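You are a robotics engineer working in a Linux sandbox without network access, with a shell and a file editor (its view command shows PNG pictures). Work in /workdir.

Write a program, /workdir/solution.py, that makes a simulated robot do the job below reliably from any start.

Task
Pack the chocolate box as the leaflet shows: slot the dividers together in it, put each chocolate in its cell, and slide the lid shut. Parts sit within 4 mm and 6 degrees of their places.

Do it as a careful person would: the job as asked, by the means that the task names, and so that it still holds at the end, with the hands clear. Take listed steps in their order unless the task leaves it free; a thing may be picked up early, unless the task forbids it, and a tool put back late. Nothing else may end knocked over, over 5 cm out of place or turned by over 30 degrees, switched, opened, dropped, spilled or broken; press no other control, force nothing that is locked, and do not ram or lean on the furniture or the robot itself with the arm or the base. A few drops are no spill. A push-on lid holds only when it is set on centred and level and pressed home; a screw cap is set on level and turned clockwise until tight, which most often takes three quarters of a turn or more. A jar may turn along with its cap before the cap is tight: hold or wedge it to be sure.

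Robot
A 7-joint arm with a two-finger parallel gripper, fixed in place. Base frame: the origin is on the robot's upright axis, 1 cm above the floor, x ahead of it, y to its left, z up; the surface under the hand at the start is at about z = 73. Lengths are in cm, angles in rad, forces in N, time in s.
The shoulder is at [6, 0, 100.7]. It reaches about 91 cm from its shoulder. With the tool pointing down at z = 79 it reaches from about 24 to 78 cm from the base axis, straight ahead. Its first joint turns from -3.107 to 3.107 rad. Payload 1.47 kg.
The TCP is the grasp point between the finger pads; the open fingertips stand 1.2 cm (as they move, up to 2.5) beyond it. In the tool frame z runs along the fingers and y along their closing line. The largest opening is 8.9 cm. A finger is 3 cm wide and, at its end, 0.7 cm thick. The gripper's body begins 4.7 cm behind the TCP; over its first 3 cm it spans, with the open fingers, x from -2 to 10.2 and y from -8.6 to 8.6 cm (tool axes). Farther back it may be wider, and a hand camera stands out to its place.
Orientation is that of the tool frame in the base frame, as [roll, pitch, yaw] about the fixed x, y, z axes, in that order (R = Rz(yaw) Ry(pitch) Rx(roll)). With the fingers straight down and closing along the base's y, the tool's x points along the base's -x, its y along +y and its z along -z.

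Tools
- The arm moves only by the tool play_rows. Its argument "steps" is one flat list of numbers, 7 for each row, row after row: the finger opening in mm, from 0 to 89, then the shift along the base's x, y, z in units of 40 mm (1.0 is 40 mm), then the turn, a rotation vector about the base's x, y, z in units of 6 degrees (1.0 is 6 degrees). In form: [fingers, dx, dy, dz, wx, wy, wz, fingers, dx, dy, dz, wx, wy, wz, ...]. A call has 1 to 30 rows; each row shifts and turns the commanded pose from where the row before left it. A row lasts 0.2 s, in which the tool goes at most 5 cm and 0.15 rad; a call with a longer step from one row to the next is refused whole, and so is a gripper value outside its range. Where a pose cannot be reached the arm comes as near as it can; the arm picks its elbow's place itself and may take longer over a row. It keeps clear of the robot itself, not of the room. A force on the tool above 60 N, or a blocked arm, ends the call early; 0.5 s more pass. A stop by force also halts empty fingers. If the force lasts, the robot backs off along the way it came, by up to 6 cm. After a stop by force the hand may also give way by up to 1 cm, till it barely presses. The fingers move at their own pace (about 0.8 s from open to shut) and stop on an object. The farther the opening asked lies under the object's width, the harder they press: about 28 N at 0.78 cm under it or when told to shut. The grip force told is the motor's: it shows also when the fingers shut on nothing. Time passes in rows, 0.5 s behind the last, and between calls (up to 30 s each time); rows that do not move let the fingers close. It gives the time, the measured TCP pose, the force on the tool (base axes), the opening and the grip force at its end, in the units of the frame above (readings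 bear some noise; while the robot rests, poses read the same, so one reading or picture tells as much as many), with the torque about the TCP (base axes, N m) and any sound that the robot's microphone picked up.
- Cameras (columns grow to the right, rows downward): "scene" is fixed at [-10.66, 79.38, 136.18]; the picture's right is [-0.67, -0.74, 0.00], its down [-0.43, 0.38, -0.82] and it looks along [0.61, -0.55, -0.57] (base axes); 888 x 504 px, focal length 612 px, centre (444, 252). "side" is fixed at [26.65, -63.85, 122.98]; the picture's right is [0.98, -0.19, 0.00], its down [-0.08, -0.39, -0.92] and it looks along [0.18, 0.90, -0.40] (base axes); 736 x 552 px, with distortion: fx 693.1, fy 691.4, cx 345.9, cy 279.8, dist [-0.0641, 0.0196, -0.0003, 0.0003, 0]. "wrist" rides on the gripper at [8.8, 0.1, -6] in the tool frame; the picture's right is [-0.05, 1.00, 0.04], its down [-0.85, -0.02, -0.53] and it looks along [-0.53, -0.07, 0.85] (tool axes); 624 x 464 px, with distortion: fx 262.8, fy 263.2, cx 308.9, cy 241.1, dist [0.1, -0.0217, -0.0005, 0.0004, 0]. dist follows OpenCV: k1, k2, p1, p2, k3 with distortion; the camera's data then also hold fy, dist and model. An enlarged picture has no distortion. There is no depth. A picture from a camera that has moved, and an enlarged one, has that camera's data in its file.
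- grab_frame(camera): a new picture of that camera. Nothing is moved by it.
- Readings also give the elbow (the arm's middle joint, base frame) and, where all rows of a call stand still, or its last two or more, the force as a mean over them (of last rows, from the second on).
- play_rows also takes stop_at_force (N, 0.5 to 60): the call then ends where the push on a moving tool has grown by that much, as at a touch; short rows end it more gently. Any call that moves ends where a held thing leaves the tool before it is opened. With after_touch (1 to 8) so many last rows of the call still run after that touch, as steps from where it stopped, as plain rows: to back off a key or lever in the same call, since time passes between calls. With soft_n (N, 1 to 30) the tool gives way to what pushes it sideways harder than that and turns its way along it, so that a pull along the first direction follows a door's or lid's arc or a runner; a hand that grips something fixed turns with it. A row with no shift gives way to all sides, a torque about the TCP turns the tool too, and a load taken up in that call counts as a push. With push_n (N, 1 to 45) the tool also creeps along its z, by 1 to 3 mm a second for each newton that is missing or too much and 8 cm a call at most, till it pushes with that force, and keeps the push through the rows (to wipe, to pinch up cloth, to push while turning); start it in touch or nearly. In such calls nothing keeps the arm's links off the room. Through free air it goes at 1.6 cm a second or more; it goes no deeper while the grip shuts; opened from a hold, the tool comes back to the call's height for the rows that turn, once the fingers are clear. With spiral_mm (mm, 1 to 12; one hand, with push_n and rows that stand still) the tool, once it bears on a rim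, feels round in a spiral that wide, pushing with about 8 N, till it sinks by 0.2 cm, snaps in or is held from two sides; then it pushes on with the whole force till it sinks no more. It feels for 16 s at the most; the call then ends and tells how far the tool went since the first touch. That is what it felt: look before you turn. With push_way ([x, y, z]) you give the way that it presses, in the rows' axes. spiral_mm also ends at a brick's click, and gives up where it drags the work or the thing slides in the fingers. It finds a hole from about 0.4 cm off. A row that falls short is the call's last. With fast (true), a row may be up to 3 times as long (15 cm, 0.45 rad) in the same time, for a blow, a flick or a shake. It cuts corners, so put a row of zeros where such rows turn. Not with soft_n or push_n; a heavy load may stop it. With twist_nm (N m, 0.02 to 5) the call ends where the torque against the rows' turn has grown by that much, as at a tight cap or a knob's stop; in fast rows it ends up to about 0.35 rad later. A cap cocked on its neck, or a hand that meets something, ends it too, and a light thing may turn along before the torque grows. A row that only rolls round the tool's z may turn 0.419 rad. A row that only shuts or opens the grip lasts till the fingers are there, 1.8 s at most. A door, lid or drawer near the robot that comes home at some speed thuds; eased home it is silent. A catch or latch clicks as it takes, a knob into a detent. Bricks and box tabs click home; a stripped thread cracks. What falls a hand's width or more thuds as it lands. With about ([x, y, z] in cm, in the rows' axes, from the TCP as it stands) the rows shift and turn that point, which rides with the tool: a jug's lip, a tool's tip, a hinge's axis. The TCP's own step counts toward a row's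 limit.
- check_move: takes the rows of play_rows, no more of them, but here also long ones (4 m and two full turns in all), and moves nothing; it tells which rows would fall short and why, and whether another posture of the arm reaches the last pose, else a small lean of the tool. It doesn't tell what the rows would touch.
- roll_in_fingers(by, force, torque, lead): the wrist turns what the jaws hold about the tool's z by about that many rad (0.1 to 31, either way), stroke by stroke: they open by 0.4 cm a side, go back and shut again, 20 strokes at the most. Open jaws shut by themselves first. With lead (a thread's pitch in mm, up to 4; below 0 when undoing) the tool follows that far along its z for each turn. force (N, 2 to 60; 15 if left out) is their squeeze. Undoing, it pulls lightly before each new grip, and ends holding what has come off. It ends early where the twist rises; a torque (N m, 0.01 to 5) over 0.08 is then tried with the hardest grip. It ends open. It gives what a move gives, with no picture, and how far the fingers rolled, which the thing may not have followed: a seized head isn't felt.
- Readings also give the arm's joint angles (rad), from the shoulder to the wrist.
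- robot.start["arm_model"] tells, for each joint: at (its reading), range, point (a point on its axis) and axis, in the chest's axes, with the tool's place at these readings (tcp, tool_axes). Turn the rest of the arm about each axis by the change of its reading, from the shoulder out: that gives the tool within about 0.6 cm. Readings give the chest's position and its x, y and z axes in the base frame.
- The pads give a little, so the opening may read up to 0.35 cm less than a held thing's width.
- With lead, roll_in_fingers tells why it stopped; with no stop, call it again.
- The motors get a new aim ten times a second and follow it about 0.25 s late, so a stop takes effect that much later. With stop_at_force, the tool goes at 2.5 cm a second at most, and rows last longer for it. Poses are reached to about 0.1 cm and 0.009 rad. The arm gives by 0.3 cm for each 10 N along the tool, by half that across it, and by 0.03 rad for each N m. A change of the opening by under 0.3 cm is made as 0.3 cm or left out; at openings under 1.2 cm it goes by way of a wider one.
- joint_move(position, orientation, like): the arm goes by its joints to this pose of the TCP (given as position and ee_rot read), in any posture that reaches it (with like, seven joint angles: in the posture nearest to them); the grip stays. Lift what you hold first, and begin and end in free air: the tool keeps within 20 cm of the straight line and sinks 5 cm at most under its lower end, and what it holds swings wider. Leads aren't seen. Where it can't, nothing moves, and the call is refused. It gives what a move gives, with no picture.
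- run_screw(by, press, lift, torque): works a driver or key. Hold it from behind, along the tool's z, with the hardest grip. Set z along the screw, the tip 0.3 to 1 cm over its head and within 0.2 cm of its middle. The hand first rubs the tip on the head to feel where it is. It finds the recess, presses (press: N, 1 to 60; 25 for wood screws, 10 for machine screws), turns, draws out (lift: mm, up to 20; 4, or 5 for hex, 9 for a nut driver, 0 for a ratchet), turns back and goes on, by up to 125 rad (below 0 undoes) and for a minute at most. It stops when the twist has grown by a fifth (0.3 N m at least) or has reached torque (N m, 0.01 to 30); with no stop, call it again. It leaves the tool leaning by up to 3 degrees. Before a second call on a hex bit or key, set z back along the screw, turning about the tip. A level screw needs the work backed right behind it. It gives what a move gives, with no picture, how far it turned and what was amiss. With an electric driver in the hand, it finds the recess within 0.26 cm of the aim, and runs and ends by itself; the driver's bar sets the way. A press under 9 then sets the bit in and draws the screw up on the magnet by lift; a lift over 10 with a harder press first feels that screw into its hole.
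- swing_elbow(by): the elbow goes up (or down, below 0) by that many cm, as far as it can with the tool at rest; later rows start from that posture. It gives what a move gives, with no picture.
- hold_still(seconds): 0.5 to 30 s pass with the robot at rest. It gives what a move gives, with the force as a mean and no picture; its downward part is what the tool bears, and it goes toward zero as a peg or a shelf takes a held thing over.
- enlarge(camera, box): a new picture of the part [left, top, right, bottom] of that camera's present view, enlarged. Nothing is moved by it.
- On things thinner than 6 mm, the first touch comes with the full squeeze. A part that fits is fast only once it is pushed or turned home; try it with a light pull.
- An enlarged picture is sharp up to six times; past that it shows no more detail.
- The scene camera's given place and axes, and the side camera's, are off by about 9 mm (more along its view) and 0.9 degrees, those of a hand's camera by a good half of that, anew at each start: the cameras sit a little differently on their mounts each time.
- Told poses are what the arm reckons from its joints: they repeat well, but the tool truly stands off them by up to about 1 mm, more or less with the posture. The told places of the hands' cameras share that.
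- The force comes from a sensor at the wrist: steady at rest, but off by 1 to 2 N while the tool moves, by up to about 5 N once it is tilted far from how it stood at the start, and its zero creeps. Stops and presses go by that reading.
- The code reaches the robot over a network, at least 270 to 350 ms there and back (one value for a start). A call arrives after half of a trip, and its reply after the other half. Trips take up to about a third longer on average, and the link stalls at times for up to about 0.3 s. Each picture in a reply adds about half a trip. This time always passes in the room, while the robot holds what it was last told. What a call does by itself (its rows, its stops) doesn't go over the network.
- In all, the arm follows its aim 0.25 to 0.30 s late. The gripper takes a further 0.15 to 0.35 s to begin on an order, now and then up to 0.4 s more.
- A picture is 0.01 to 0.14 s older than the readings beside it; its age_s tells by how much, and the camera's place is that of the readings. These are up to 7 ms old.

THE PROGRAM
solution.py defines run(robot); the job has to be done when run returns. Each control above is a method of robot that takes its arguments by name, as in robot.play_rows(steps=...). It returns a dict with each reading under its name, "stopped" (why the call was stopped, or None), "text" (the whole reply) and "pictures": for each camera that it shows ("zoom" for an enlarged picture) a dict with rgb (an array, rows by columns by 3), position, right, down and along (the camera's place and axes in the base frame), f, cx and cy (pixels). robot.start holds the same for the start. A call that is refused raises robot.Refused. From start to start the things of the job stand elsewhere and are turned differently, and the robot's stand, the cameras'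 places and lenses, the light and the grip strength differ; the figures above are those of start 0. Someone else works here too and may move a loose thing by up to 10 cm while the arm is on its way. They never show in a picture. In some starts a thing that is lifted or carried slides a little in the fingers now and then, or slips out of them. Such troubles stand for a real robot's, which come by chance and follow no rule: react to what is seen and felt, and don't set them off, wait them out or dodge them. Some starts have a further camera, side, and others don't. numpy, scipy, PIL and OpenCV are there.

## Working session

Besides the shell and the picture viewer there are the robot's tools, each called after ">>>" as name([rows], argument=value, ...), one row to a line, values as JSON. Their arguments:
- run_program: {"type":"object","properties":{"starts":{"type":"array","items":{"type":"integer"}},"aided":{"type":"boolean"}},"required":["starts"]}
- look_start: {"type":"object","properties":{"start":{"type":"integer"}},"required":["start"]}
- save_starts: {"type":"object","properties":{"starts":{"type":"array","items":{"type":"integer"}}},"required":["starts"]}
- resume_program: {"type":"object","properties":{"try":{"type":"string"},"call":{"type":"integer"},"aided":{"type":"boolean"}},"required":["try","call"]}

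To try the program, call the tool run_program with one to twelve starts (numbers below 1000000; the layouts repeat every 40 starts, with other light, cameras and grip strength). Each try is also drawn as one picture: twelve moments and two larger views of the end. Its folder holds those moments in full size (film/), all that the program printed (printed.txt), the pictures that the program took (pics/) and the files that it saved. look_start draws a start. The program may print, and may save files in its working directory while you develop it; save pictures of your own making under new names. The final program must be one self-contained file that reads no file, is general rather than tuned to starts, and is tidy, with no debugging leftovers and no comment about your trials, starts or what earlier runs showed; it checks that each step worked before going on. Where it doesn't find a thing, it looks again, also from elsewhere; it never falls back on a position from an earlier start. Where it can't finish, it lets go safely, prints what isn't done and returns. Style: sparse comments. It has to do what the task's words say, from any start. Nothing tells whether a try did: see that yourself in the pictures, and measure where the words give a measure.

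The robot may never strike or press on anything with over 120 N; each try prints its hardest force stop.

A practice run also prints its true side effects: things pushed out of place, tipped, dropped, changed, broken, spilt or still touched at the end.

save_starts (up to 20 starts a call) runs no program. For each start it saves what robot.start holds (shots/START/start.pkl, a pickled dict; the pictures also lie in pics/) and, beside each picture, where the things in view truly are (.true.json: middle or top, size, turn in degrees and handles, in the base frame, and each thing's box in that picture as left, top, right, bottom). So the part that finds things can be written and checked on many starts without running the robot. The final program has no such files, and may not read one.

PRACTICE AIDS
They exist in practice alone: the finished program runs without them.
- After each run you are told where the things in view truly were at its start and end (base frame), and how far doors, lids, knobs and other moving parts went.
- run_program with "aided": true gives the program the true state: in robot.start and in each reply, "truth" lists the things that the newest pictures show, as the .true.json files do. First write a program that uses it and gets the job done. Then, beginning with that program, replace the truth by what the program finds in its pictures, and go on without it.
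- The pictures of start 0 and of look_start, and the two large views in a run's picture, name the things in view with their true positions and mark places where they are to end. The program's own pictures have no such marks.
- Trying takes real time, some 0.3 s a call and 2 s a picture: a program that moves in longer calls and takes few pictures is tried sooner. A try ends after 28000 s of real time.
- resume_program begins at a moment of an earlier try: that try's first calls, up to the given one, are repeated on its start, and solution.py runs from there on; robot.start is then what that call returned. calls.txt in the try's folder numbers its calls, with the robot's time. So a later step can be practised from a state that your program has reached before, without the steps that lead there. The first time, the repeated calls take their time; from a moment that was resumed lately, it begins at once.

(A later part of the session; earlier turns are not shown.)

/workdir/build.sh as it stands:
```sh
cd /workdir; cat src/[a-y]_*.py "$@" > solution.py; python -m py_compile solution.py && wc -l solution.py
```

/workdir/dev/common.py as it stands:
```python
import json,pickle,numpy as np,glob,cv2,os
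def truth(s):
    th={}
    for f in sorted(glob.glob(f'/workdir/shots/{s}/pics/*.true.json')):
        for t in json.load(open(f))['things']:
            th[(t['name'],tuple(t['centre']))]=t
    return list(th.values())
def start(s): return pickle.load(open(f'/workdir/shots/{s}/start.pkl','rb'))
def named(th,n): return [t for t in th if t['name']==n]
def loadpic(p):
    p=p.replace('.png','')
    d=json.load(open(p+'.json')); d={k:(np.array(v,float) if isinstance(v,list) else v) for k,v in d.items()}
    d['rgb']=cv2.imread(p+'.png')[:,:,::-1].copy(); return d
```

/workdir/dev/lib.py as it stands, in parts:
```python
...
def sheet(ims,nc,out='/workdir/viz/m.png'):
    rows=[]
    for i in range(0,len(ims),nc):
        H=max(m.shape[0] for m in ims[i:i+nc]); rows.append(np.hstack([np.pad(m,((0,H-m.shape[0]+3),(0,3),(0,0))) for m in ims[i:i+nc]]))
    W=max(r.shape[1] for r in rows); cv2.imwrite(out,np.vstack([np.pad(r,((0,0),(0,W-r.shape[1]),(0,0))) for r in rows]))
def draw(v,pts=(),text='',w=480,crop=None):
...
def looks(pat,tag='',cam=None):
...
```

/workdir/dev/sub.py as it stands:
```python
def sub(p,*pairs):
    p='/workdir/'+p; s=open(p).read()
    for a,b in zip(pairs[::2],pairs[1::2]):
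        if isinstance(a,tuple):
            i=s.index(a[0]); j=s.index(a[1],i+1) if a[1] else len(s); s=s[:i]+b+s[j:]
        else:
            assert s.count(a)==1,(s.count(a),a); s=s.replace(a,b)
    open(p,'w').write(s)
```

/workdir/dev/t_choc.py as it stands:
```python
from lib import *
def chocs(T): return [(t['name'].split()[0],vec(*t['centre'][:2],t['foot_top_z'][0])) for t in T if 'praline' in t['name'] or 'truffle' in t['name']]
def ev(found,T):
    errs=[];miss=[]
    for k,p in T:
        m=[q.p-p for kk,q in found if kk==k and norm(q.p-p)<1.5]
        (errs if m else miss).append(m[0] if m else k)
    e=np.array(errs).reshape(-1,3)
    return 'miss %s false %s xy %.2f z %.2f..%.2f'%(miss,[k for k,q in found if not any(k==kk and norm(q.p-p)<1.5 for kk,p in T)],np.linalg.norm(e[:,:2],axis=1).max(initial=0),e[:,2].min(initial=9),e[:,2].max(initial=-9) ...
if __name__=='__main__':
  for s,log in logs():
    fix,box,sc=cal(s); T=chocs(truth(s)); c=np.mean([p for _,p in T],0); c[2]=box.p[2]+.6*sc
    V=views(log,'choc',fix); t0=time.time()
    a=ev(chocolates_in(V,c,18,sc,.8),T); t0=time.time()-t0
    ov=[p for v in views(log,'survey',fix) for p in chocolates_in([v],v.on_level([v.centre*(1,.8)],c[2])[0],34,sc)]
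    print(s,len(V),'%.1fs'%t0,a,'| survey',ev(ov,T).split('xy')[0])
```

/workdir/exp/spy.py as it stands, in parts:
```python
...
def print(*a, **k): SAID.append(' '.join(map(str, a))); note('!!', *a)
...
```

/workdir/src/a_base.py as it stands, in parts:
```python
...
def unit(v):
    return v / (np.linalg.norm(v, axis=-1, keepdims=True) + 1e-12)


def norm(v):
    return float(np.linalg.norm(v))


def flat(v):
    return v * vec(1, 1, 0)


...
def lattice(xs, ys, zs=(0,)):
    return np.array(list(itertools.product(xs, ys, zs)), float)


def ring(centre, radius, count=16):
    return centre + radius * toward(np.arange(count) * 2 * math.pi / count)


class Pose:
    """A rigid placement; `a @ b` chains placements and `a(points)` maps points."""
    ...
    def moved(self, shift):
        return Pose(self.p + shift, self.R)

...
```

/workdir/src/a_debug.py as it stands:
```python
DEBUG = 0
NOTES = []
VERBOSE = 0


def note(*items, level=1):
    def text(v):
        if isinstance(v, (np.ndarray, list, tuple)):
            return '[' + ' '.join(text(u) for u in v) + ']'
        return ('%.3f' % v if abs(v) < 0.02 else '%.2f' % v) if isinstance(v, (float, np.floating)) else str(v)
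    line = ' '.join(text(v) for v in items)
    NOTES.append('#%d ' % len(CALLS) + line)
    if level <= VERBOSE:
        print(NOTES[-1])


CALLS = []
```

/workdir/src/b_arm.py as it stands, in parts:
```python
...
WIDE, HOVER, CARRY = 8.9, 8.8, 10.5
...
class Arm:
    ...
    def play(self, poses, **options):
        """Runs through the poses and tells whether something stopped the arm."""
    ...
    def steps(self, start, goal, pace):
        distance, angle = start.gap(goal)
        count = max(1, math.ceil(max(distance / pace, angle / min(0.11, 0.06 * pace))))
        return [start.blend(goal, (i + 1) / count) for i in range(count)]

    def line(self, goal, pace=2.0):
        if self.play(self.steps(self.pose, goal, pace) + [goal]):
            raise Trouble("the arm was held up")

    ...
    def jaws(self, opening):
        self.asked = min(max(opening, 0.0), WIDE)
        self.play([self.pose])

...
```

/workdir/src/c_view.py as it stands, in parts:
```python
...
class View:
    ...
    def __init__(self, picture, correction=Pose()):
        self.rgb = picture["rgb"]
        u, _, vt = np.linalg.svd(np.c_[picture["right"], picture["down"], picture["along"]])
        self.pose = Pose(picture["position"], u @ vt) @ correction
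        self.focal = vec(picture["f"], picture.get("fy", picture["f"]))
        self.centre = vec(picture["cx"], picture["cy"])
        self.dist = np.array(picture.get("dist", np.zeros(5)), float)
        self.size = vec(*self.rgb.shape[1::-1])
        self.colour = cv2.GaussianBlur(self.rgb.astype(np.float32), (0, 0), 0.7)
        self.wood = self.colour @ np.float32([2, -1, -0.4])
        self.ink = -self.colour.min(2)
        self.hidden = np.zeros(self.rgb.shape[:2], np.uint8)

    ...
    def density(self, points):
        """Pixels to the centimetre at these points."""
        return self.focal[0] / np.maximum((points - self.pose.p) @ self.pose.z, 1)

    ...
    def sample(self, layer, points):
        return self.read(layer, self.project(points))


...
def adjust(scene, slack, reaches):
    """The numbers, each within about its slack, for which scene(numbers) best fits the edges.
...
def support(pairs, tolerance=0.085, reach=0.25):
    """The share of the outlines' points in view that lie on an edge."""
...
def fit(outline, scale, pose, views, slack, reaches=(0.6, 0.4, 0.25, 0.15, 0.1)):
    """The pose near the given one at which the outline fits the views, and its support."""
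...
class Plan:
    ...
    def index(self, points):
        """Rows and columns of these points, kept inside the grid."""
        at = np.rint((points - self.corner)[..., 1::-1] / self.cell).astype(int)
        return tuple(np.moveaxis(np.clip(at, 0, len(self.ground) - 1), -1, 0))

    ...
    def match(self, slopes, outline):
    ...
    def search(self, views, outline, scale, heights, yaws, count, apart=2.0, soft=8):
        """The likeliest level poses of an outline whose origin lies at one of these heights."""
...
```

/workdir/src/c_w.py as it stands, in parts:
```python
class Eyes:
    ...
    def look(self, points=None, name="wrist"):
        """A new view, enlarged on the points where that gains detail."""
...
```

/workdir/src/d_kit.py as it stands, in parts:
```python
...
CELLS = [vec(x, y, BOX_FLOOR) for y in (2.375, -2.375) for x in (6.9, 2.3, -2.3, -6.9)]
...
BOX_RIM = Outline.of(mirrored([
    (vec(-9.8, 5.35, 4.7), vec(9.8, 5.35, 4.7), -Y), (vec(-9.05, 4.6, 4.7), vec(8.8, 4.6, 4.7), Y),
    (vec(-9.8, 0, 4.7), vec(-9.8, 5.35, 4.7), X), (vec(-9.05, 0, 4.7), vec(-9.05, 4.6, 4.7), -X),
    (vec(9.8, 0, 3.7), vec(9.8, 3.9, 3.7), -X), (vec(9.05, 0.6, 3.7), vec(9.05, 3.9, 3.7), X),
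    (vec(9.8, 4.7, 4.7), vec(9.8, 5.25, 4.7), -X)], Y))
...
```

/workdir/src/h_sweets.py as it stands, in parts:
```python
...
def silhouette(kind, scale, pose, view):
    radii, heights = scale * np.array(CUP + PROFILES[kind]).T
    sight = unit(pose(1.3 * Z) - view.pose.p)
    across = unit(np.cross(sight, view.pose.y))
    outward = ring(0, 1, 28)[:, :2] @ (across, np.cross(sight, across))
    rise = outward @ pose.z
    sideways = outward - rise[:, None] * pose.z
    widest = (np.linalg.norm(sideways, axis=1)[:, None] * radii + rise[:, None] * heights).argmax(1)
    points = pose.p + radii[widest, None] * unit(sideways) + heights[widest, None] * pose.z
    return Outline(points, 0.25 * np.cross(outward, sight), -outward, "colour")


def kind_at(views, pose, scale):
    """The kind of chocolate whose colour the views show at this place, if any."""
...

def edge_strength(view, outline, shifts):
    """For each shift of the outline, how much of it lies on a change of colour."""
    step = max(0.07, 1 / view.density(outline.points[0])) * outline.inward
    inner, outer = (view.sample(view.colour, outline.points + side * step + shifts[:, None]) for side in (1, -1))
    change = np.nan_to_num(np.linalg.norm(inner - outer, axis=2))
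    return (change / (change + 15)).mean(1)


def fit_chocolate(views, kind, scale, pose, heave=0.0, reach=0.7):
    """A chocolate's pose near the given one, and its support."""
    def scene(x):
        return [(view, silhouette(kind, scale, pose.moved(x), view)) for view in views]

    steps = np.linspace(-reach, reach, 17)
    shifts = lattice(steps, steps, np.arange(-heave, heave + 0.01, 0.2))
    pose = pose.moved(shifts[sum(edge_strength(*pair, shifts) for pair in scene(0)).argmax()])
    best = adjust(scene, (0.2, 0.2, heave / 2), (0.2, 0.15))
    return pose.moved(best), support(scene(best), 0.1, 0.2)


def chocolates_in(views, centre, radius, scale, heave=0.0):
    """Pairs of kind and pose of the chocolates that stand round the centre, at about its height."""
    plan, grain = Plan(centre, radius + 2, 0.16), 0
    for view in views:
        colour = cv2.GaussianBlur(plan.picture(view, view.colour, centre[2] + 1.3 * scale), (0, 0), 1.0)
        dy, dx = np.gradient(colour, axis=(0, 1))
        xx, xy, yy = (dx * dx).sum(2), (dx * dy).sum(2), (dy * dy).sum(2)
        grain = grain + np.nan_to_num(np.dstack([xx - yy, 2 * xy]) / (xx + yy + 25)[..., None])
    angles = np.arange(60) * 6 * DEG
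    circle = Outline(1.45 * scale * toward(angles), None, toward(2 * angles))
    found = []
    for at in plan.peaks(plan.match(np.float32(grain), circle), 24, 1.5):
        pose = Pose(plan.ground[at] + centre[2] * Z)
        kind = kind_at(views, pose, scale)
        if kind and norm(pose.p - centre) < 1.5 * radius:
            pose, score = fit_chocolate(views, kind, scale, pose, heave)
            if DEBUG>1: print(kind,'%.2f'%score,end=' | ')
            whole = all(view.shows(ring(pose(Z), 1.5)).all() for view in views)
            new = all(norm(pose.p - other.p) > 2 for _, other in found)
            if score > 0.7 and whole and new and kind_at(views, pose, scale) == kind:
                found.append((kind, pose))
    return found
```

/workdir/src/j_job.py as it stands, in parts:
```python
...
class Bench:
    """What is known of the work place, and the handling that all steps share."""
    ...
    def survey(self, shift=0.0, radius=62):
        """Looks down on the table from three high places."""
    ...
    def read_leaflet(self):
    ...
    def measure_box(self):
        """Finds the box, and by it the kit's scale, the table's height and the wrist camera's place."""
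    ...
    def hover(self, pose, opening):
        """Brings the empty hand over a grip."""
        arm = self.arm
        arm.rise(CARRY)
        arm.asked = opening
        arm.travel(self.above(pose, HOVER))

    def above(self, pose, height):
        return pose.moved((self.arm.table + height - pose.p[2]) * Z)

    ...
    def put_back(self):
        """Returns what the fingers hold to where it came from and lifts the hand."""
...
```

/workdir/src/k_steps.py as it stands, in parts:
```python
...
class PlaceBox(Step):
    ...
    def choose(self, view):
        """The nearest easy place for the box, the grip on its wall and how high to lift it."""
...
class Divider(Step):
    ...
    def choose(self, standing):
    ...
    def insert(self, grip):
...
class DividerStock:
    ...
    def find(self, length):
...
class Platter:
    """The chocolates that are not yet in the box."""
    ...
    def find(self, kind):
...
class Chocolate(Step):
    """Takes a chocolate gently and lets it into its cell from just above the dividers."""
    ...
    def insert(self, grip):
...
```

View /workdir/viz/m.png

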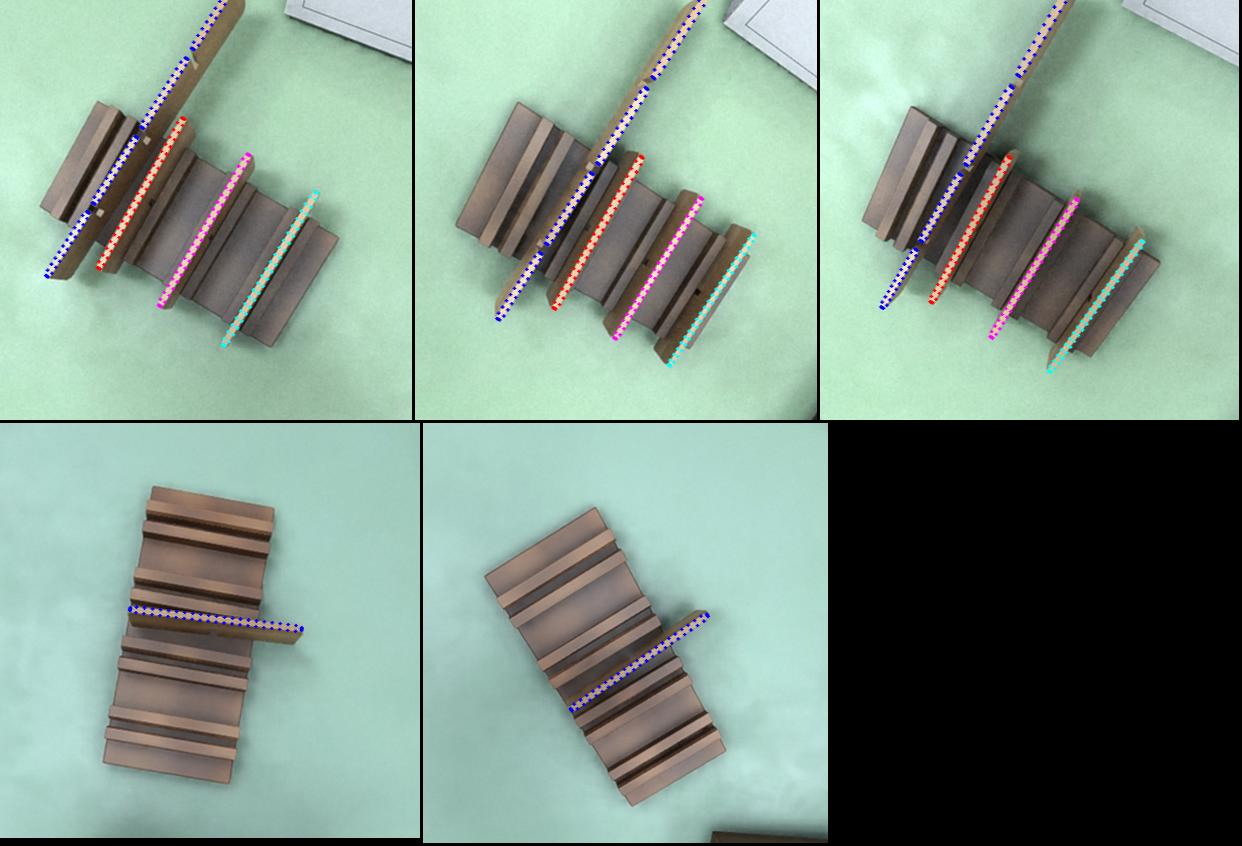

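```bash
cd /workdir/dev; cat > t_drops.py <<'E'
from lib import *
import re
rows=[]
for f in sorted(sum([glob.glob('/workdir/runs/%s*/notes.txt'%p) for p in sys.argv[1].split(',')],[])):
    last={}
    for x in open(f):
        w=x.split()
        if len(w)<2: continue
        last[w[1]]=x.strip()
        m=re.match(r'#(\d+) Chocolate (\d) \((\w+)\) (\S+) (\w+) \[(\S+) (\S+)',x)
        if m and 'drop' in last:
            rows.append((f.split('/')[-2],int(m[1]),int(m[2]),m[3],float(m[4]),float(m[6]),float(m[7]),last.get('hover'),last.get('took'),last.pop('drop')))
E=np.array([r[5:7] for r in rows]); print(len(E),'median',np.median(abs(E),0),'p90',np.percentile(abs(E),90,0))
for k in (2,3):
    print({v:np.round(np.sqrt(np.mean([r[5]**2+r[6]**2 for r in rows if r[k]==v and r[4]>.9])),2) for v in sorted({r[k] for r in rows})})
for r in rows:
    if math.hypot(*r[5:7])>float(sys.argv[2]): print(*r)
E
python t_drops.py 019,022 0.18
```

```text
92 median [0.05 0.05] p90 [0.179 0.139]
{1: 0.15, 2: 0.14, 3: 0.13, 4: 0.11, 5: 0.11, 6: 0.12, 7: 0.09, 8: 0.17}
{'dark': 0.11, 'gold': 0.12, 'red': 0.13, 'white': 0.15}
019_start1 281 8 white 1.0 0.29 -0.011 #270 hover 0.93 [-0.05 -0.010 0.000] 0.000 #272 took 2.60 2.69 7.20 [-0.03 0.005 0.002] #277 drop [-0.05 -0.005 -0.07] None 6.60
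019_start22 134 1 red 1.0 -0.2 -0.08 #122 hover 1.00 [0.13 -0.019 0.000] 0.000 #125 took 2.65 2.76 8.50 [0.03 -0.03 -0.004] #130 drop [0.03 -0.02 0.004] None 8.70
019_start8 164 2 white 1.0 -0.04 -0.21 #150 hover 1.00 [0.06 0.05 0.000] 0.000 #152 took 2.57 2.69 5.50 [0.03 -0.11 0.07] #160 drop [0.014 -0.03 -0.009] None 5.50
022_start1 150 1 red 1.0 -0.34 0.04 #137 hover 1.00 [-0.015 -0.018 0.000] 0.000 #139 took 2.64 2.69 7.10 [-0.03 -0.014 0.07] #146 drop [-0.012 -0.002 -0.04] None 6.40
022_start2 192 2 white 1.0 -0.16 -0.11 #175 hover 1.00 [0.08 0.12 0.000] 0.000 #179 took 2.51 2.72 9.60 [-0.10 0.09 -0.08] #188 drop [-0.016 -0.006 0.018] None 9.00
022_start35 174 2 white 1.0 -0.16 -0.14 #161 hover 0.79 [-0.14 0.13 0.000] 0.000 #164 took 2.56 2.66 6.70 [-0.03 -0.03 0.015] #170 drop [0.03 -0.10 0.015] None 7.10
022_start35 195 3 gold 1.0 -0.11 -0.28 #182 hover 1.00 [-0.03 -0.05 0.000] 0.000 #185 took 2.64 2.66 7.10 [0.016 -0.02 -0.09] #191 drop [0.05 0.04 0.06] None 7.30
022_start35 216 4 dark 0.57 0.61 -0.85 #203 hover 1.00 [-0.005 -0.06 0.000] 0.000 #206 took 2.56 2.66 6.60 [-0.017 -0.03 0.014] #212 drop [-0.019 -0.07 0.05] None 6.60
022_start35 238 4 dark 0.61 0.54 -0.6 #224 hover 1.00 [-0.03 -0.011 0.000] 0.000 #228 took 2.64 2.66 8.10 [-0.04 -0.006 0.09] #234 drop [0.020 0.011 -0.04] None 7.70
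022_start4 197 4 dark 1.0 -0.25 0.013 #186 hover 1.00 [-0.04 -0.02 0.000] 0.000 #188 took 2.61 2.78 7.10 [0.019 -0.018 -0.04] #193 drop [-0.008 -0.018 0.02] None 7.40
022_start4 216 5 gold 1.0 0.1 -0.22 #205 hover 1.00 [-0.03 -0.015 0.000] 0.000 #207 took 2.55 2.78 6.50 [0.03 -0.004 -0.06] #212 drop [-0.03 -0.04 -0.02] None 5.40
022_start4 278 8 white 0.82 -0.25 -0.04 #261 hover 1.00 [0.013 0.04 0.000] 0.000 #263 took 2.67 2.78 8.30 [-0.05 0.02 -0.05] #274 drop [-0.004 -0.019 -0.04] None 8.50
022_start5 147 1 red 1.0 0.29 0.04 #136 hover 1.00 [-0.02 -0.03 0.000] 0.000 #138 took 2.55 2.73 6.60 [0.06 0.07 0.09] #143 drop [-0.06 -0.03 -0.006] None 6.80
022_start5 186 3 gold 1.0 -0.17 -0.11 #174 hover 1.00 [-0.04 -0.04 0.000] 0.000 #177 took 2.67 2.73 7.10 [0.04 -0.06 0.06] #182 drop [0.03 0.002 -0.03] None 7.30
022_start6 270 8 white 1.0 -0.18 0.011 #258 hover 1.00 [-0.017 0.002 0.000] 0.000 #260 took 2.56 2.75 5.60 [-0.013 -0.09 0.002] #266 drop [-0.04 0.09 0.03] None 5.90
022_start8 238 6 dark 1.0 -0.25 -0.05 #226 hover 1.00 [0.002 -0.02 0.000] 0.000 #229 took 2.57 2.69 6.60 [0.006 -0.02 0.09] #234 drop [0.009 0.008 0.06] None 6.20
```

```bash
cd /workdir; cat exp/drop.py; ls runs | grep "^01[4-7]" | tr '\n' ' '; cut -c1-220 runs/017_start22/printed.txt | head -20
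```

```text
def _drops(self, grip):
    top = BOX_TOP if self.cell[0] < -5 else GROOVE if self.cell[0] > 5 else BOX_FLOOR + DIVIDER_HIGH
    foot = flat(self.cell) + (top * self.scale + 0.12 + 1.2 * math.sin(grip.tilt)) * Z - self.tip
    poses = [self.bench.box @ level(foot, yaw - heading(grip.y)) @ grip for yaw in (0, math.pi)]
    return [(self.arm.effort(pose, self.bench.above(pose, CARRY)), pose) for pose in poses]
Chocolate.drops = _drops
_let = Bench.let_go
COUNT = [0]
def _insert(self, grip, old=Chocolate.insert):
    COUNT[0] += 1
    self.extra = (0.15, 0.5, 1.0, 2.0)[(COUNT[0] + COUNT[0] // 5 + int(self.bench.box.p[0] * 10)) % 4]
    def lg(b, o):
        self.at = self.arm.pose
        _let(b, self.width + self.extra)
    Bench.let_go = lg
    try: old(self, grip)
    finally: Bench.let_go = _let
Chocolate.insert = _insert
def _done(self):
    view = self.bench.look_at_box()
    cell = self.bench.box(self.cell)
    pose, score = fit_chocolate([view], self.kind, self.scale, Pose(cell))
    there = score > 0.5 and kind_at([view], pose(1.9 * self.scale * Z)) == self.kind
    if hasattr(self, 'at'):
        note('DROP', self.kind, self.cell[0], self.extra, score, there, flat(pose.p - self.at.p) @ self.at.R, ((pose.p - cell) @ self.bench.box.R)[:2], level=2)
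    return there
Chocolate.done = _done
014_start22 015_start22 015_start39 016_start1 016_start22 016_start39 017_start22 017_start39 017_start45 017_start62 017_start79 
```

```bash
cd /workdir; cat > exp/drop2.py <<'E'


def run(robot):
    bench = Bench(robot); arm = bench.arm
    bench.survey(); bench.read_leaflet(); bench.measure_box()
    platter = Platter(bench); n = 0
    for kind in ('red', 'white', 'gold', 'dark'):
        c = Chocolate(bench, platter, bench.kinds.index(kind))
        part, grip = c.choose(platter.find(kind)); home = part
        bench.hover(part @ grip, c.width + 0.8); last = None
        for i in range(26):
            arm.asked = c.width + 0.8
            arm.line(bench.above(home @ grip, HOVER))
            part, score = fit_chocolate([bench.eyes.look(ring(part(Z), 4))], kind, bench.scale, part)
            if last: note('DROP', kind, last[0], score, (flat(part.p - last[1].p) @ last[1].R)[:2], last[2])
            if i == 25 or score < 0.6: break
            mode = n % 5; n += 1
            g = grip.moved(0.25 * Z) if mode == 4 else grip
            arm.line(part @ g, 1.0); arm.jaws(c.width - 0.4)
            off = flat(part.p - arm.pose.p) @ arm.pose.x * arm.pose.x
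            arm.play(arm.steps(arm.pose, (home @ g).moved(4 * Z), 1.0) + arm.steps((home @ g).moved(4 * Z), (home @ grip).moved(2 * Z), 0.3))
            last = mode, arm.pose.moved(off), arm.reply['finger_force']
            arm.jaws(c.width + (1.2, 0.6, 2.5, 6, 1.2)[mode])
    print('done')
    bench.put_back()
E
bash build.sh exp/drop2.py exp/spy.py
```

```text
1759 solution.py
```

>>> run_program(starts=[1,5,4,8], aided=true)

```text
start 1: the program ran to its end; ended at 1166 s after 654 calls; force stops 0; side effects: none; picture: runs/023_start1/film.png
truly, at the start (base frame, cm): chocolate box middle [50.6, 44.2, 75.8], turned 20.0 degrees; long divider middle [23.2, 67.3, 75.4], turned 39.0 degrees; short divider middle [25.6, 62.1, 75.4], turned -157.0 degrees; short divider middle [27.5, 57.3, 75.4], turned -152.0 degrees; short divider middle [27.3, 53.5, 75.4], turned -161.0 degrees; dark chocolate truffle middle [65.3, 13.4, 75.3], turned 28.0 degrees; gold foil praline middle [61.7, 18.6, 75.5], turned 67.0 degrees; white chocolate praline middle [58.3, 10.8, 75.1], turned -162.0 degrees; red foil praline middle [56.9, 14.7, 75.2], turned 118.0 degrees; white chocolate praline middle [66.4, 9.1, 75.1], turned 108.0 degrees; red foil praline middle [56.8, 23.7, 75.2], turned -135.0 degrees; dark chocolate truffle middle [60.9, 4.6, 75.3], turned 105.0 degrees; gold foil praline middle [53.7, 17.7, 75.5], turned 60.0 degrees; sliding lid middle [73.5, 23.6, 75.7], turned 110.0 degrees; chocolate platter middle [60.0, 13.9, 73.8], turned -51.0 degrees
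truly, at the end (base frame, cm): chocolate box middle [50.6, 44.2, 75.8], turned 20.0 degrees; long divider middle [23.2, 67.3, 75.4], turned 39.0 degrees; short divider middle [25.6, 62.1, 75.4], turned -157.0 degrees; short divider middle [27.5, 57.3, 75.4], turned -152.0 degrees; short divider middle [27.3, 53.5, 75.4], turned -161.0 degrees; dark chocolate truffle middle [65.3, 13.4, 75.3], turned 28.0 degrees; gold foil praline middle [61.8, 18.6, 75.5], turned 51.0 degrees; white chocolate praline middle [58.3, 10.8, 75.1], turned -162.0 degrees; red foil praline middle [56.9, 14.7, 75.2], turned 118.0 degrees; white chocolate praline middle [66.4, 9.0, 75.1], turned 98.0 degrees; red foil praline middle [56.9, 23.8, 75.2], turned -150.0 degrees; dark chocolate truffle middle [60.9, 4.6, 75.3], turned 108.0 degrees; gold foil praline middle [53.7, 17.7, 75.5], turned 60.0 degrees; sliding lid middle [73.5, 23.6, 75.7], turned 110.0 degrees; chocolate platter middle [60.0, 13.9, 73.8], turned -51.0 degrees; lid rest middle [74.4, 26.4, 74.1], turned -57.0 degrees
0 troubles; done

start 5: the program ran to its end; ended at 1153 s after 657 calls; force stops 0; side effects: none; picture: runs/023_start5/film.png
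truly, at the start (base frame, cm): chocolate box middle [25.0, 50.2, 76.4], turned 126.0 degrees; long divider middle [5.9, 72.4, 75.4], turned 55.0 degrees; short divider middle [13.6, 70.2, 76.0], turned -118.0 degrees; short divider middle [15.9, 69.1, 76.0], turned -118.0 degrees; short divider middle [17.9, 68.2, 76.0], turned -121.0 degrees; dark chocolate truffle middle [47.9, 9.5, 75.9], turned -1.0 degrees; gold foil praline middle [45.5, 21.9, 76.1], turned 88.0 degrees; white chocolate praline middle [39.7, 15.4, 75.7], turned -105.0 degrees; red foil praline middle [36.6, 18.2, 75.8], turned 4.0 degrees; white chocolate praline middle [44.4, 14.4, 75.7], turned -101.0 degrees; red foil praline middle [52.7, 14.2, 75.8], turned 20.0 degrees; dark chocolate truffle middle [38.7, 27.0, 75.9], turned -174.0 degrees; gold foil praline middle [49.1, 16.9, 76.1], turned 95.0 degrees; sliding lid middle [52.4, 36.6, 76.2], turned -48.0 degrees; chocolate platter middle [44.8, 17.2, 74.4], turned -37.0 degrees
truly, at the end (base frame, cm): chocolate box middle [25.0, 50.2, 76.4], turned 126.0 degrees; long divider middle [5.9, 72.4, 75.4], turned 55.0 degrees; short divider middle [13.6, 70.2, 76.0], turned -118.0 degrees; short divider middle [15.9, 69.1, 76.0], turned -118.0 degrees; short divider middle [17.9, 68.2, 76.0], turned -121.0 degrees; dark chocolate truffle middle [48.0, 9.6, 75.9], turned -10.0 degrees; gold foil praline middle [45.7, 22.0, 76.1], turned 102.0 degrees; white chocolate praline middle [39.7, 15.4, 75.7], turned -105.0 degrees; red foil praline middle [36.6, 18.3, 75.8], turned 4.0 degrees; white chocolate praline middle [44.3, 14.4, 75.7], turned -93.0 degrees; red foil praline middle [52.7, 14.2, 75.8], turned 21.0 degrees; dark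 chocolate truffle middle [38.7, 27.0, 75.9], turned -174.0 degrees; gold foil praline middle [49.1, 16.9, 76.1], turned 95.0 degrees; sliding lid middle [52.4, 36.6, 76.2], turned -48.0 degrees; chocolate platter middle [44.8, 17.2, 74.4], turned -37.0 degrees; lid rest middle [55.6, 41.2, 74.6], turned -97.0 degrees
0 troubles; done

start 4: the program ran to its end; ended at 1152 s after 652 calls; force stops 0; side effects: none; picture: runs/023_start4/film.png
truly, at the start (base frame, cm): chocolate box middle [39.6, 49.0, 75.5], turned 54.0 degrees; long divider middle [7.6, 60.8, 75.1], turned 40.0 degrees; short divider middle [10.3, 57.9, 75.1], turned -145.0 degrees; short divider middle [11.2, 54.7, 75.1], turned -145.0 degrees; short divider middle [13.6, 53.2, 75.1], turned 37.0 degrees; dark chocolate truffle middle [41.0, 29.4, 75.0], turned -73.0 degrees; gold foil praline middle [47.9, 34.2, 75.2], turned 20.0 degrees; white chocolate praline middle [45.2, 25.8, 74.8], turned -52.0 degrees; red foil praline middle [53.9, 16.3, 74.9], turned -115.0 degrees; white chocolate praline middle [59.9, 22.5, 74.8], turned 52.0 degrees; red foil praline middle [51.1, 31.7, 74.9], turned 104.0 degrees; dark chocolate truffle middle [50.7, 22.0, 75.0], turned 138.0 degrees; gold foil praline middle [55.5, 23.0, 75.2], turned 146.0 degrees; sliding lid middle [65.0, 33.2, 75.1], turned 34.0 degrees; chocolate platter middle [50.9, 25.1, 73.4], turned -45.0 degrees; lid rest middle [64.2, 35.8, 73.8], turned -30.0 degrees
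truly, at the end (base frame, cm): chocolate box middle [39.6, 49.0, 75.5], turned 54.0 degrees; long divider middle [7.6, 60.8, 75.1], turned 40.0 degrees; short divider middle [10.3, 57.9, 75.1], turned -145.0 degrees; short divider middle [11.2, 54.7, 75.1], turned -145.0 degrees; short divider middle [13.6, 53.2, 75.1], turned 37.0 degrees; dark chocolate truffle middle [41.0, 29.4, 75.0], turned -73.0 degrees; gold foil praline middle [47.9, 34.2, 75.2], turned 20.0 degrees; white chocolate praline middle [45.1, 25.7, 74.8], turned -43.0 degrees; red foil praline middle [54.0, 16.2, 74.9], turned -127.0 degrees; white chocolate praline middle [59.9, 22.5, 74.8], turned 52.0 degrees; red foil praline middle [51.1, 31.7, 74.9], turned 104.0 degrees; dark chocolate truffle middle [50.7, 22.0, 75.0], turned 136.0 degrees; gold foil praline middle [55.6, 23.0, 75.2], turned 161.0 degrees; sliding lid middle [65.0, 33.2, 75.1], turned 34.0 degrees; chocolate platter middle [50.9, 25.1, 73.4], turned -45.0 degrees; lid rest middle [64.2, 35.8, 73.8], turned -30.0 degrees
0 troubles; done

start 8: the program ran to its end; ended at 1176 s after 653 calls; force stops 0; side effects: none; picture: runs/023_start8/film.png
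truly, at the start (base frame, cm): chocolate box middle [24.9, 54.3, 76.7], turned 21.0 degrees; long divider middle [-2.5, 70.1, 76.3], turned 47.0 degrees; short divider middle [-1.5, 68.2, 76.3], turned -136.0 degrees; short divider middle [0.1, 66.4, 76.3], turned -136.0 degrees; short divider middle [4.3, 61.2, 76.3], turned -133.0 degrees; dark chocolate truffle middle [37.3, 29.9, 76.2], turned 104.0 degrees; gold foil praline middle [49.4, 23.8, 76.4], turned -28.0 degrees; white chocolate praline middle [41.5, 26.5, 76.0], turned 149.0 degrees; red foil praline middle [54.4, 19.2, 76.1], turned -111.0 degrees; white chocolate praline middle [56.6, 22.8, 76.0], turned -174.0 degrees; red foil praline middle [46.5, 30.8, 76.1], turned 107.0 degrees; dark chocolate truffle middle [42.2, 36.8, 76.2], turned 8.0 degrees; gold foil praline middle [53.4, 26.9, 76.4], turned 84.0 degrees; sliding lid middle [59.6, 47.0, 76.5], turned -75.0 degrees; divider block middle [-0.2, 66.9, 75.1], turned -46.0 degrees
truly, at the end (base frame, cm): chocolate box middle [24.9, 54.3, 76.7], turned 21.0 degrees; long divider middle [-2.5, 70.1, 76.3], turned 47.0 degrees; short divider middle [-1.5, 68.2, 76.3], turned -136.0 degrees; short divider middle [0.1, 66.4, 76.3], turned -136.0 degrees; short divider middle [4.3, 61.2, 76.3], turned -133.0 degrees; dark chocolate truffle middle [37.4, 29.9, 76.2], turned 104.0 degrees; gold foil praline middle [49.7, 23.9, 76.4], turned -44.0 degrees; white chocolate praline middle [41.5, 26.6, 76.0], turned 140.0 degrees; red foil praline middle [54.4, 19.2, 76.1], turned -111.0 degrees; white chocolate praline middle [56.6, 22.8, 76.0], turned -175.0 degrees; red foil praline middle [46.7, 30.7, 76.1], turned 100.0 degrees; dark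 chocolate truffle middle [42.3, 36.8, 76.2], turned 9.0 degrees; gold foil praline middle [53.5, 26.9, 76.4], turned 84.0 degrees; sliding lid middle [59.6, 47.0, 76.5], turned -75.0 degrees; chocolate platter middle [47.8, 27.5, 74.7], turned -39.0 degrees; lid rest middle [55.6, 48.2, 75.0], turned -52.0 degrees
0 troubles; done
```

```bash
cd /workdir/dev; cat > /tmp/a.py <<'E'
from lib import *
import re
R=[]
for f in glob.glob('/workdir/runs/023*/notes.txt'):
    for x in open(f):
        m=re.search(r'DROP (\w+) (\d) (\S+) \[(\S+) (\S+)\] (\S+)',x)
        if m: R.append((f.split('/')[-2]+m[1],int(m[2]),*map(float,m.groups()[2:])))
med={k:np.median([r[3:5] for r in R if r[0]==k],0) for k in {r[0] for r in R}}
print({k[9:]:v for k,v in med.items()})
for mode in range(5):
    E=np.array([r[3:5]-med[r[0]] for r in R if r[1]==mode]); print(mode,len(E),E.std(0),np.sort(abs(E[:,1]))[-6:],np.sort(abs(E[:,0]))[-3:])
for lo,hi in((0,6),(6,7),(7,8),(8,20)):
    E=np.array([r[3:5]-med[r[0]] for r in R if lo<=r[5]<hi]); print(lo,len(E),E.std(0))
for k in ('red','white','gold','dark'):
    E=np.array([r[3:5]-med[r[0]] for r in R if k in r[0]]); print(k,len(E),E.std(0))
E
PYTHONPATH=$PYTHONPATH:. python /tmp/a.py
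```

```text
{'8gold': array([-0.015,  0.018]), '5dark': array([-0.002, -0.03 ]), '5gold': array([-0.004, -0.03 ]), '1gold': array([-0.001,  0.01 ]), '5red': array([-0.001, -0.02 ]), '4dark': array([-0.004, -0.009]), '4gold': array([-0.016, -0.009]), '1white': array([-0.013,  0.05 ]), '8red': array([0.002, 0.02 ]), '5white': array([ 0.001, -0.016]), '4red': array([-0.003, -0.03 ]), '8white': array([0.018, 0.011]), '4white': array([-0.004, -0.006]), '1red': array([ 0.002, -0.002]), '8dark': array([0.02 , 0.004]), '1dark': array([0.005, 0.016])}
0 80 [0.045 0.094] [0.228 0.242 0.254 0.259 0.289 0.309] [0.099 0.105 0.112]
1 80 [0.064 0.118] [0.294 0.3   0.326 0.359 0.36  0.399] [0.152 0.185 0.192]
2 80 [0.046 0.101] [0.218 0.249 0.3   0.302 0.32  0.324] [0.099 0.106 0.188]
3 80 [0.051 0.094] [0.212 0.218 0.244 0.28  0.29  0.3  ] [0.12  0.166 0.188]
4 80 [0.047 0.076] [0.139 0.154 0.16  0.16  0.3   0.351] [0.096 0.105 0.156]
0 224 [0.054 0.099]
6 88 [0.045 0.075]
7 56 [0.037 0.101]
8 32 [0.063 0.133]
red 100 [0.055 0.084]
white 100 [0.043 0.07 ]
gold 100 [0.055 0.128]
dark 100 [0.05  0.098]
```

```bash
cd /workdir/dev; cat > /tmp/a.py <<'E'
from lib import *
ims=[]
for l in looks('022','Chocolate.done'):
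    if 'dark' in l.step and not(l.run.endswith('35') and l.call>220):
        i=int(l.step.split()[1])-1; b=fit(BOX_RIM,l.scale,l.box,[l.view],(.5,.5,.1,0,0,.04))[0]; c=b(l.scale*CELLS[i])
        p,s=fit_chocolate([l.view],'dark',l.scale,Pose(c))
        l.view.rgb=np.uint8(np.clip(22*np.sqrt(l.view.rgb.astype(float)),0,255))
        ims.append(draw(l.view,[silhouette('dark',l.scale,p,l.view).points[::2]],text='%s %.2f'%(l.run[9:],s),w=200,crop=ring(c+1.5*Z,2.6)))
sheet(ims,5)
E
PYTHONPATH=$PYTHONPATH:. python /tmp/a.py; cat t_cell2.py
```

```text
from t_choc import *
seen=set();R={0:[],1:[],2:[]}
for l in looks(sys.argv[1],'Chocolate.done'):
    i=int(l.step.split()[1])-1; kind=l.kinds[i]; v=l.view
    box,_=fit(BOX_RIM,l.scale,l.box,[v],(0.5,0.5,0.1,0,0,0.04)); cell=box(l.scale*CELLS[i])
    t=[p for k,p in chocs(l.truth) if norm(flat(p-cell))<1.5]
    pose,score=fit_chocolate([v],kind,l.scale,Pose(cell))
    R[len(t)].append('%s:%s %.2f %.2f'%(kind[0],(kind_at([v],pose,l.scale) or '-')[0],score,norm(flat(pose.p-t[0])) if t else 0))
for k in R: print(k,' | '.join(R[k]))
```

View /workdir/viz/m.png

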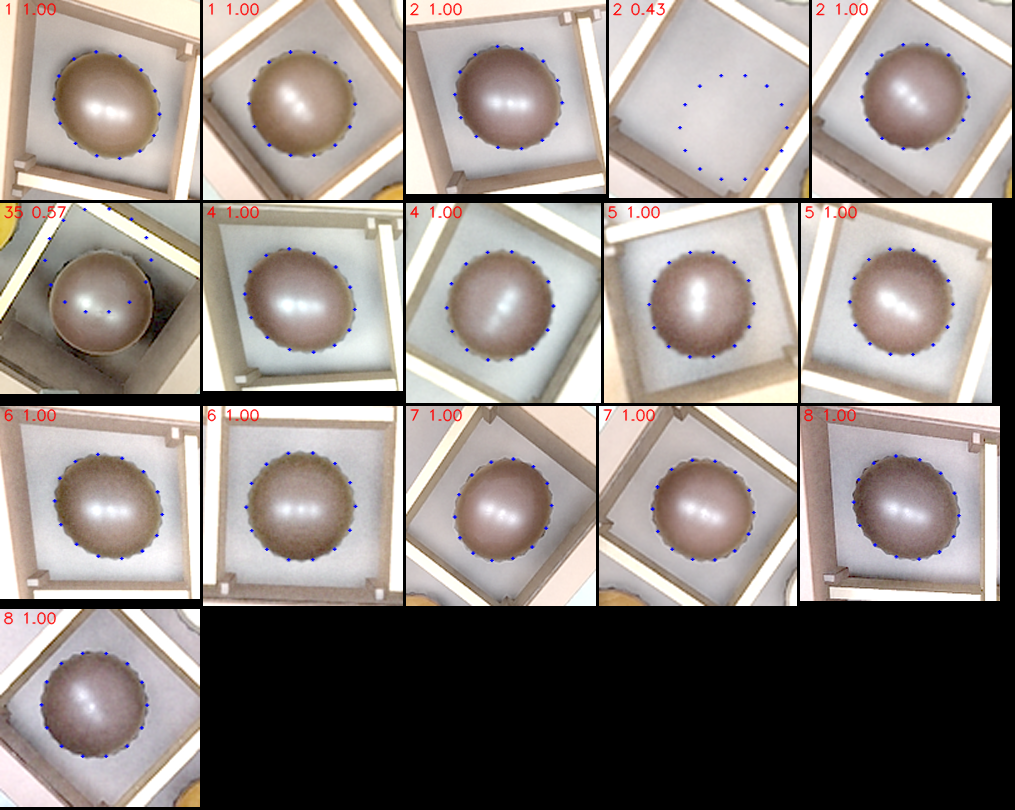

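```bash
cd /workdir && cat > /tmp/e.py <<'E'
import sys; sys.path.insert(0,'dev')
from sub import sub
sub('src/c_view.py','''        self.ink = ''','''        self.tone = 20 * np.sqrt(self.colour + 4)
        self.ink = ''')
sub('src/h_sweets.py','-outward, "colour")','-outward, "tone")',
('def edge_strength','def chocolates_in'),'''def edge_strength(view, outline, shifts):
    """For each shift of the outline, how much more the colour changes across it than along it."""
    step = max(0.06, 1 / view.density(outline.points[0]))
    points = outline.points + shifts[:, None]

    def change(way):
        return ((view.sample(view.tone, points + step * way) - view.sample(view.tone, points - step * way)) ** 2).sum(2)

    across, along = change(outline.inward), change(unit(outline.along))
    share = (across - along) / (across + along + 40)
    return np.nansum(share, 1) / np.maximum(np.isfinite(share).sum(1), len(outline.points) / 2)


def fit_chocolate(views, kind, scale, pose, heave=0.0, reach=0.8):
    """A chocolate's pose near the given one, and its support."""
    def scene(x):
        return [(view, silhouette(kind, scale, pose.moved(x), view)) for view in views]

    steps = np.linspace(-reach, reach, 21)
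    shifts = lattice(steps, steps, np.arange(-heave, heave + 0.01, 0.2))
    strength = np.mean([edge_strength(*pair, shifts) for pair in scene(0)], 0)
    pose = pose.moved(shifts[strength.argmax()])
    best = adjust(scene, (0.2, 0.2, heave / 2), (0.2, 0.15))
    if DEBUG: STRENGTH.append(strength.max())
    return pose.moved(best), support(scene(best), 0.1, 0.2) * min(1.0, strength.max() / 0.4)


''')
E
python /tmp/e.py; echo 'STRENGTH = []' >> src/a_debug.py; cd dev; cat t_choc.py; cat > t_cell2.py <<'E'
from t_choc import *
import lib; lib.DEBUG=1
R={}
for tag in ('Chocolate.done','Chocolate.fetch'):
  for l in looks(sys.argv[1],tag):
    if any('Platter' in t for t in l.tags): continue
    i=int(l.step.split()[1])-1; kind=l.kinds[i]; v=l.view
    if 'done' in tag:
        box,_=fit(BOX_RIM,l.scale,l.box,[v],(0.5,0.5,0.1,0,0,0.04)); cell=box(l.scale*CELLS[i])
    else:
        cell=min([p for k,p in chocs(l.truth)]+[0*Z],key=lambda p:norm(flat(p-l.tool.p))); cell=flat(cell)+(l.table+.6*l.scale)*Z
        if norm(flat(cell-l.tool.p))>2: continue
    t=[p for k,p in chocs(l.truth) if norm(flat(p-cell))<1.5]
    pose,score=fit_chocolate([v],kind,l.scale,Pose(cell))
    R.setdefault((tag,len(t),kind),[]).append((score,STRENGTH[-1],norm(flat(pose.p-t[0])) if t else 0,kind_at([v],pose,l.scale)==kind))
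    if 'done' in tag and i<7:
        pose,score=fit_chocolate([v],'dark',l.scale,Pose(box(l.scale*CELLS[i+1 if i!=3 else 7]))); R.setdefault(('empty',0,''),[]).append((score,STRENGTH[-1],0,kind_at([v],pose,l.scale)=='dark'))
for k in sorted(R): print(k,len(R[k]),np.min(R[k],0),np.max(R[k],0))
E
python t_cell2.py 019,022
```

```text
from lib import *
def chocs(T): return [(t['name'].split()[0],vec(*t['centre'][:2],t['foot_top_z'][0])) for t in T if 'praline' in t['name'] or 'truffle' in t['name']]
def ev(found,T):
    errs=[];miss=[]
    for k,p in T:
        m=[q.p-p for kk,q in found if kk==k and norm(q.p-p)<1.5]
        (errs if m else miss).append(m[0] if m else k)
    e=np.array(errs).reshape(-1,3)
    return 'miss %s false %s xy %.2f z %.2f..%.2f'%(miss,[k for k,q in found if not any(k==kk and norm(q.p-p)<1.5 for kk,p in T)],np.linalg.norm(e[:,:2],axis=1).max(initial=0),e[:,2].min(initial=9),e[:,2].max(initial=-9))
if __name__=='__main__':
  for s,log in logs():
    fix,box,sc=cal(s); T=chocs(truth(s)); c=np.mean([p for _,p in T],0); c[2]=box.p[2]+.6*sc
    V=views(log,'choc',fix); t0=time.time()
    a=ev(chocolates_in(V,c,18,sc,.8),T); t0=time.time()-t0
    ov=[p for v in views(log,'survey',fix) for p in chocolates_in([v],v.on_level([v.centre*(1,.8)],c[2])[0],34,sc)]
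    print(s,len(V),'%.1fs'%t0,a,'| survey',ev(ov,T).split('xy')[0])
('Chocolate.done', 0, 'dark') 1 [0.489 0.391 0.    1.   ] [0.489 0.391 0.    1.   ]
('Chocolate.done', 0, 'white') 5 [0.393 0.419 0.    0.   ] [0.5   0.477 0.    0.   ]
('Chocolate.done', 1, 'dark') 23 [1.    0.746 0.011 1.   ] [1.    0.956 0.115 1.   ]
('Chocolate.done', 1, 'gold') 23 [1.    0.889 0.019 1.   ] [1.    0.951 0.122 1.   ]
('Chocolate.done', 1, 'red') 23 [0.821 0.945 0.006 1.   ] [1.    0.98  0.164 1.   ]
('Chocolate.done', 1, 'white') 22 [0.857 0.848 0.01  1.   ] [1.    0.988 0.123 1.   ]
('Chocolate.done', 2, 'dark') 3 [0.786 0.701 0.431 1.   ] [0.929 0.716 0.738 1.   ]
('Chocolate.fetch', 1, 'dark') 25 [1.    0.858 0.008 1.   ] [1.    0.972 0.115 1.   ]
('Chocolate.fetch', 1, 'gold') 23 [1.    0.855 0.009 1.   ] [1.    0.963 0.126 1.   ]
('Chocolate.fetch', 1, 'red') 23 [1.    0.781 0.004 1.   ] [1.    0.936 0.115 1.   ]
('Chocolate.fetch', 1, 'white') 27 [0.929 0.706 0.034 1.   ] [1.    0.893 0.152 1.   ]
('empty', 0, '') 86 [0.17  0.264 0.    0.   ] [0.571 0.523 0.    1.   ]
```

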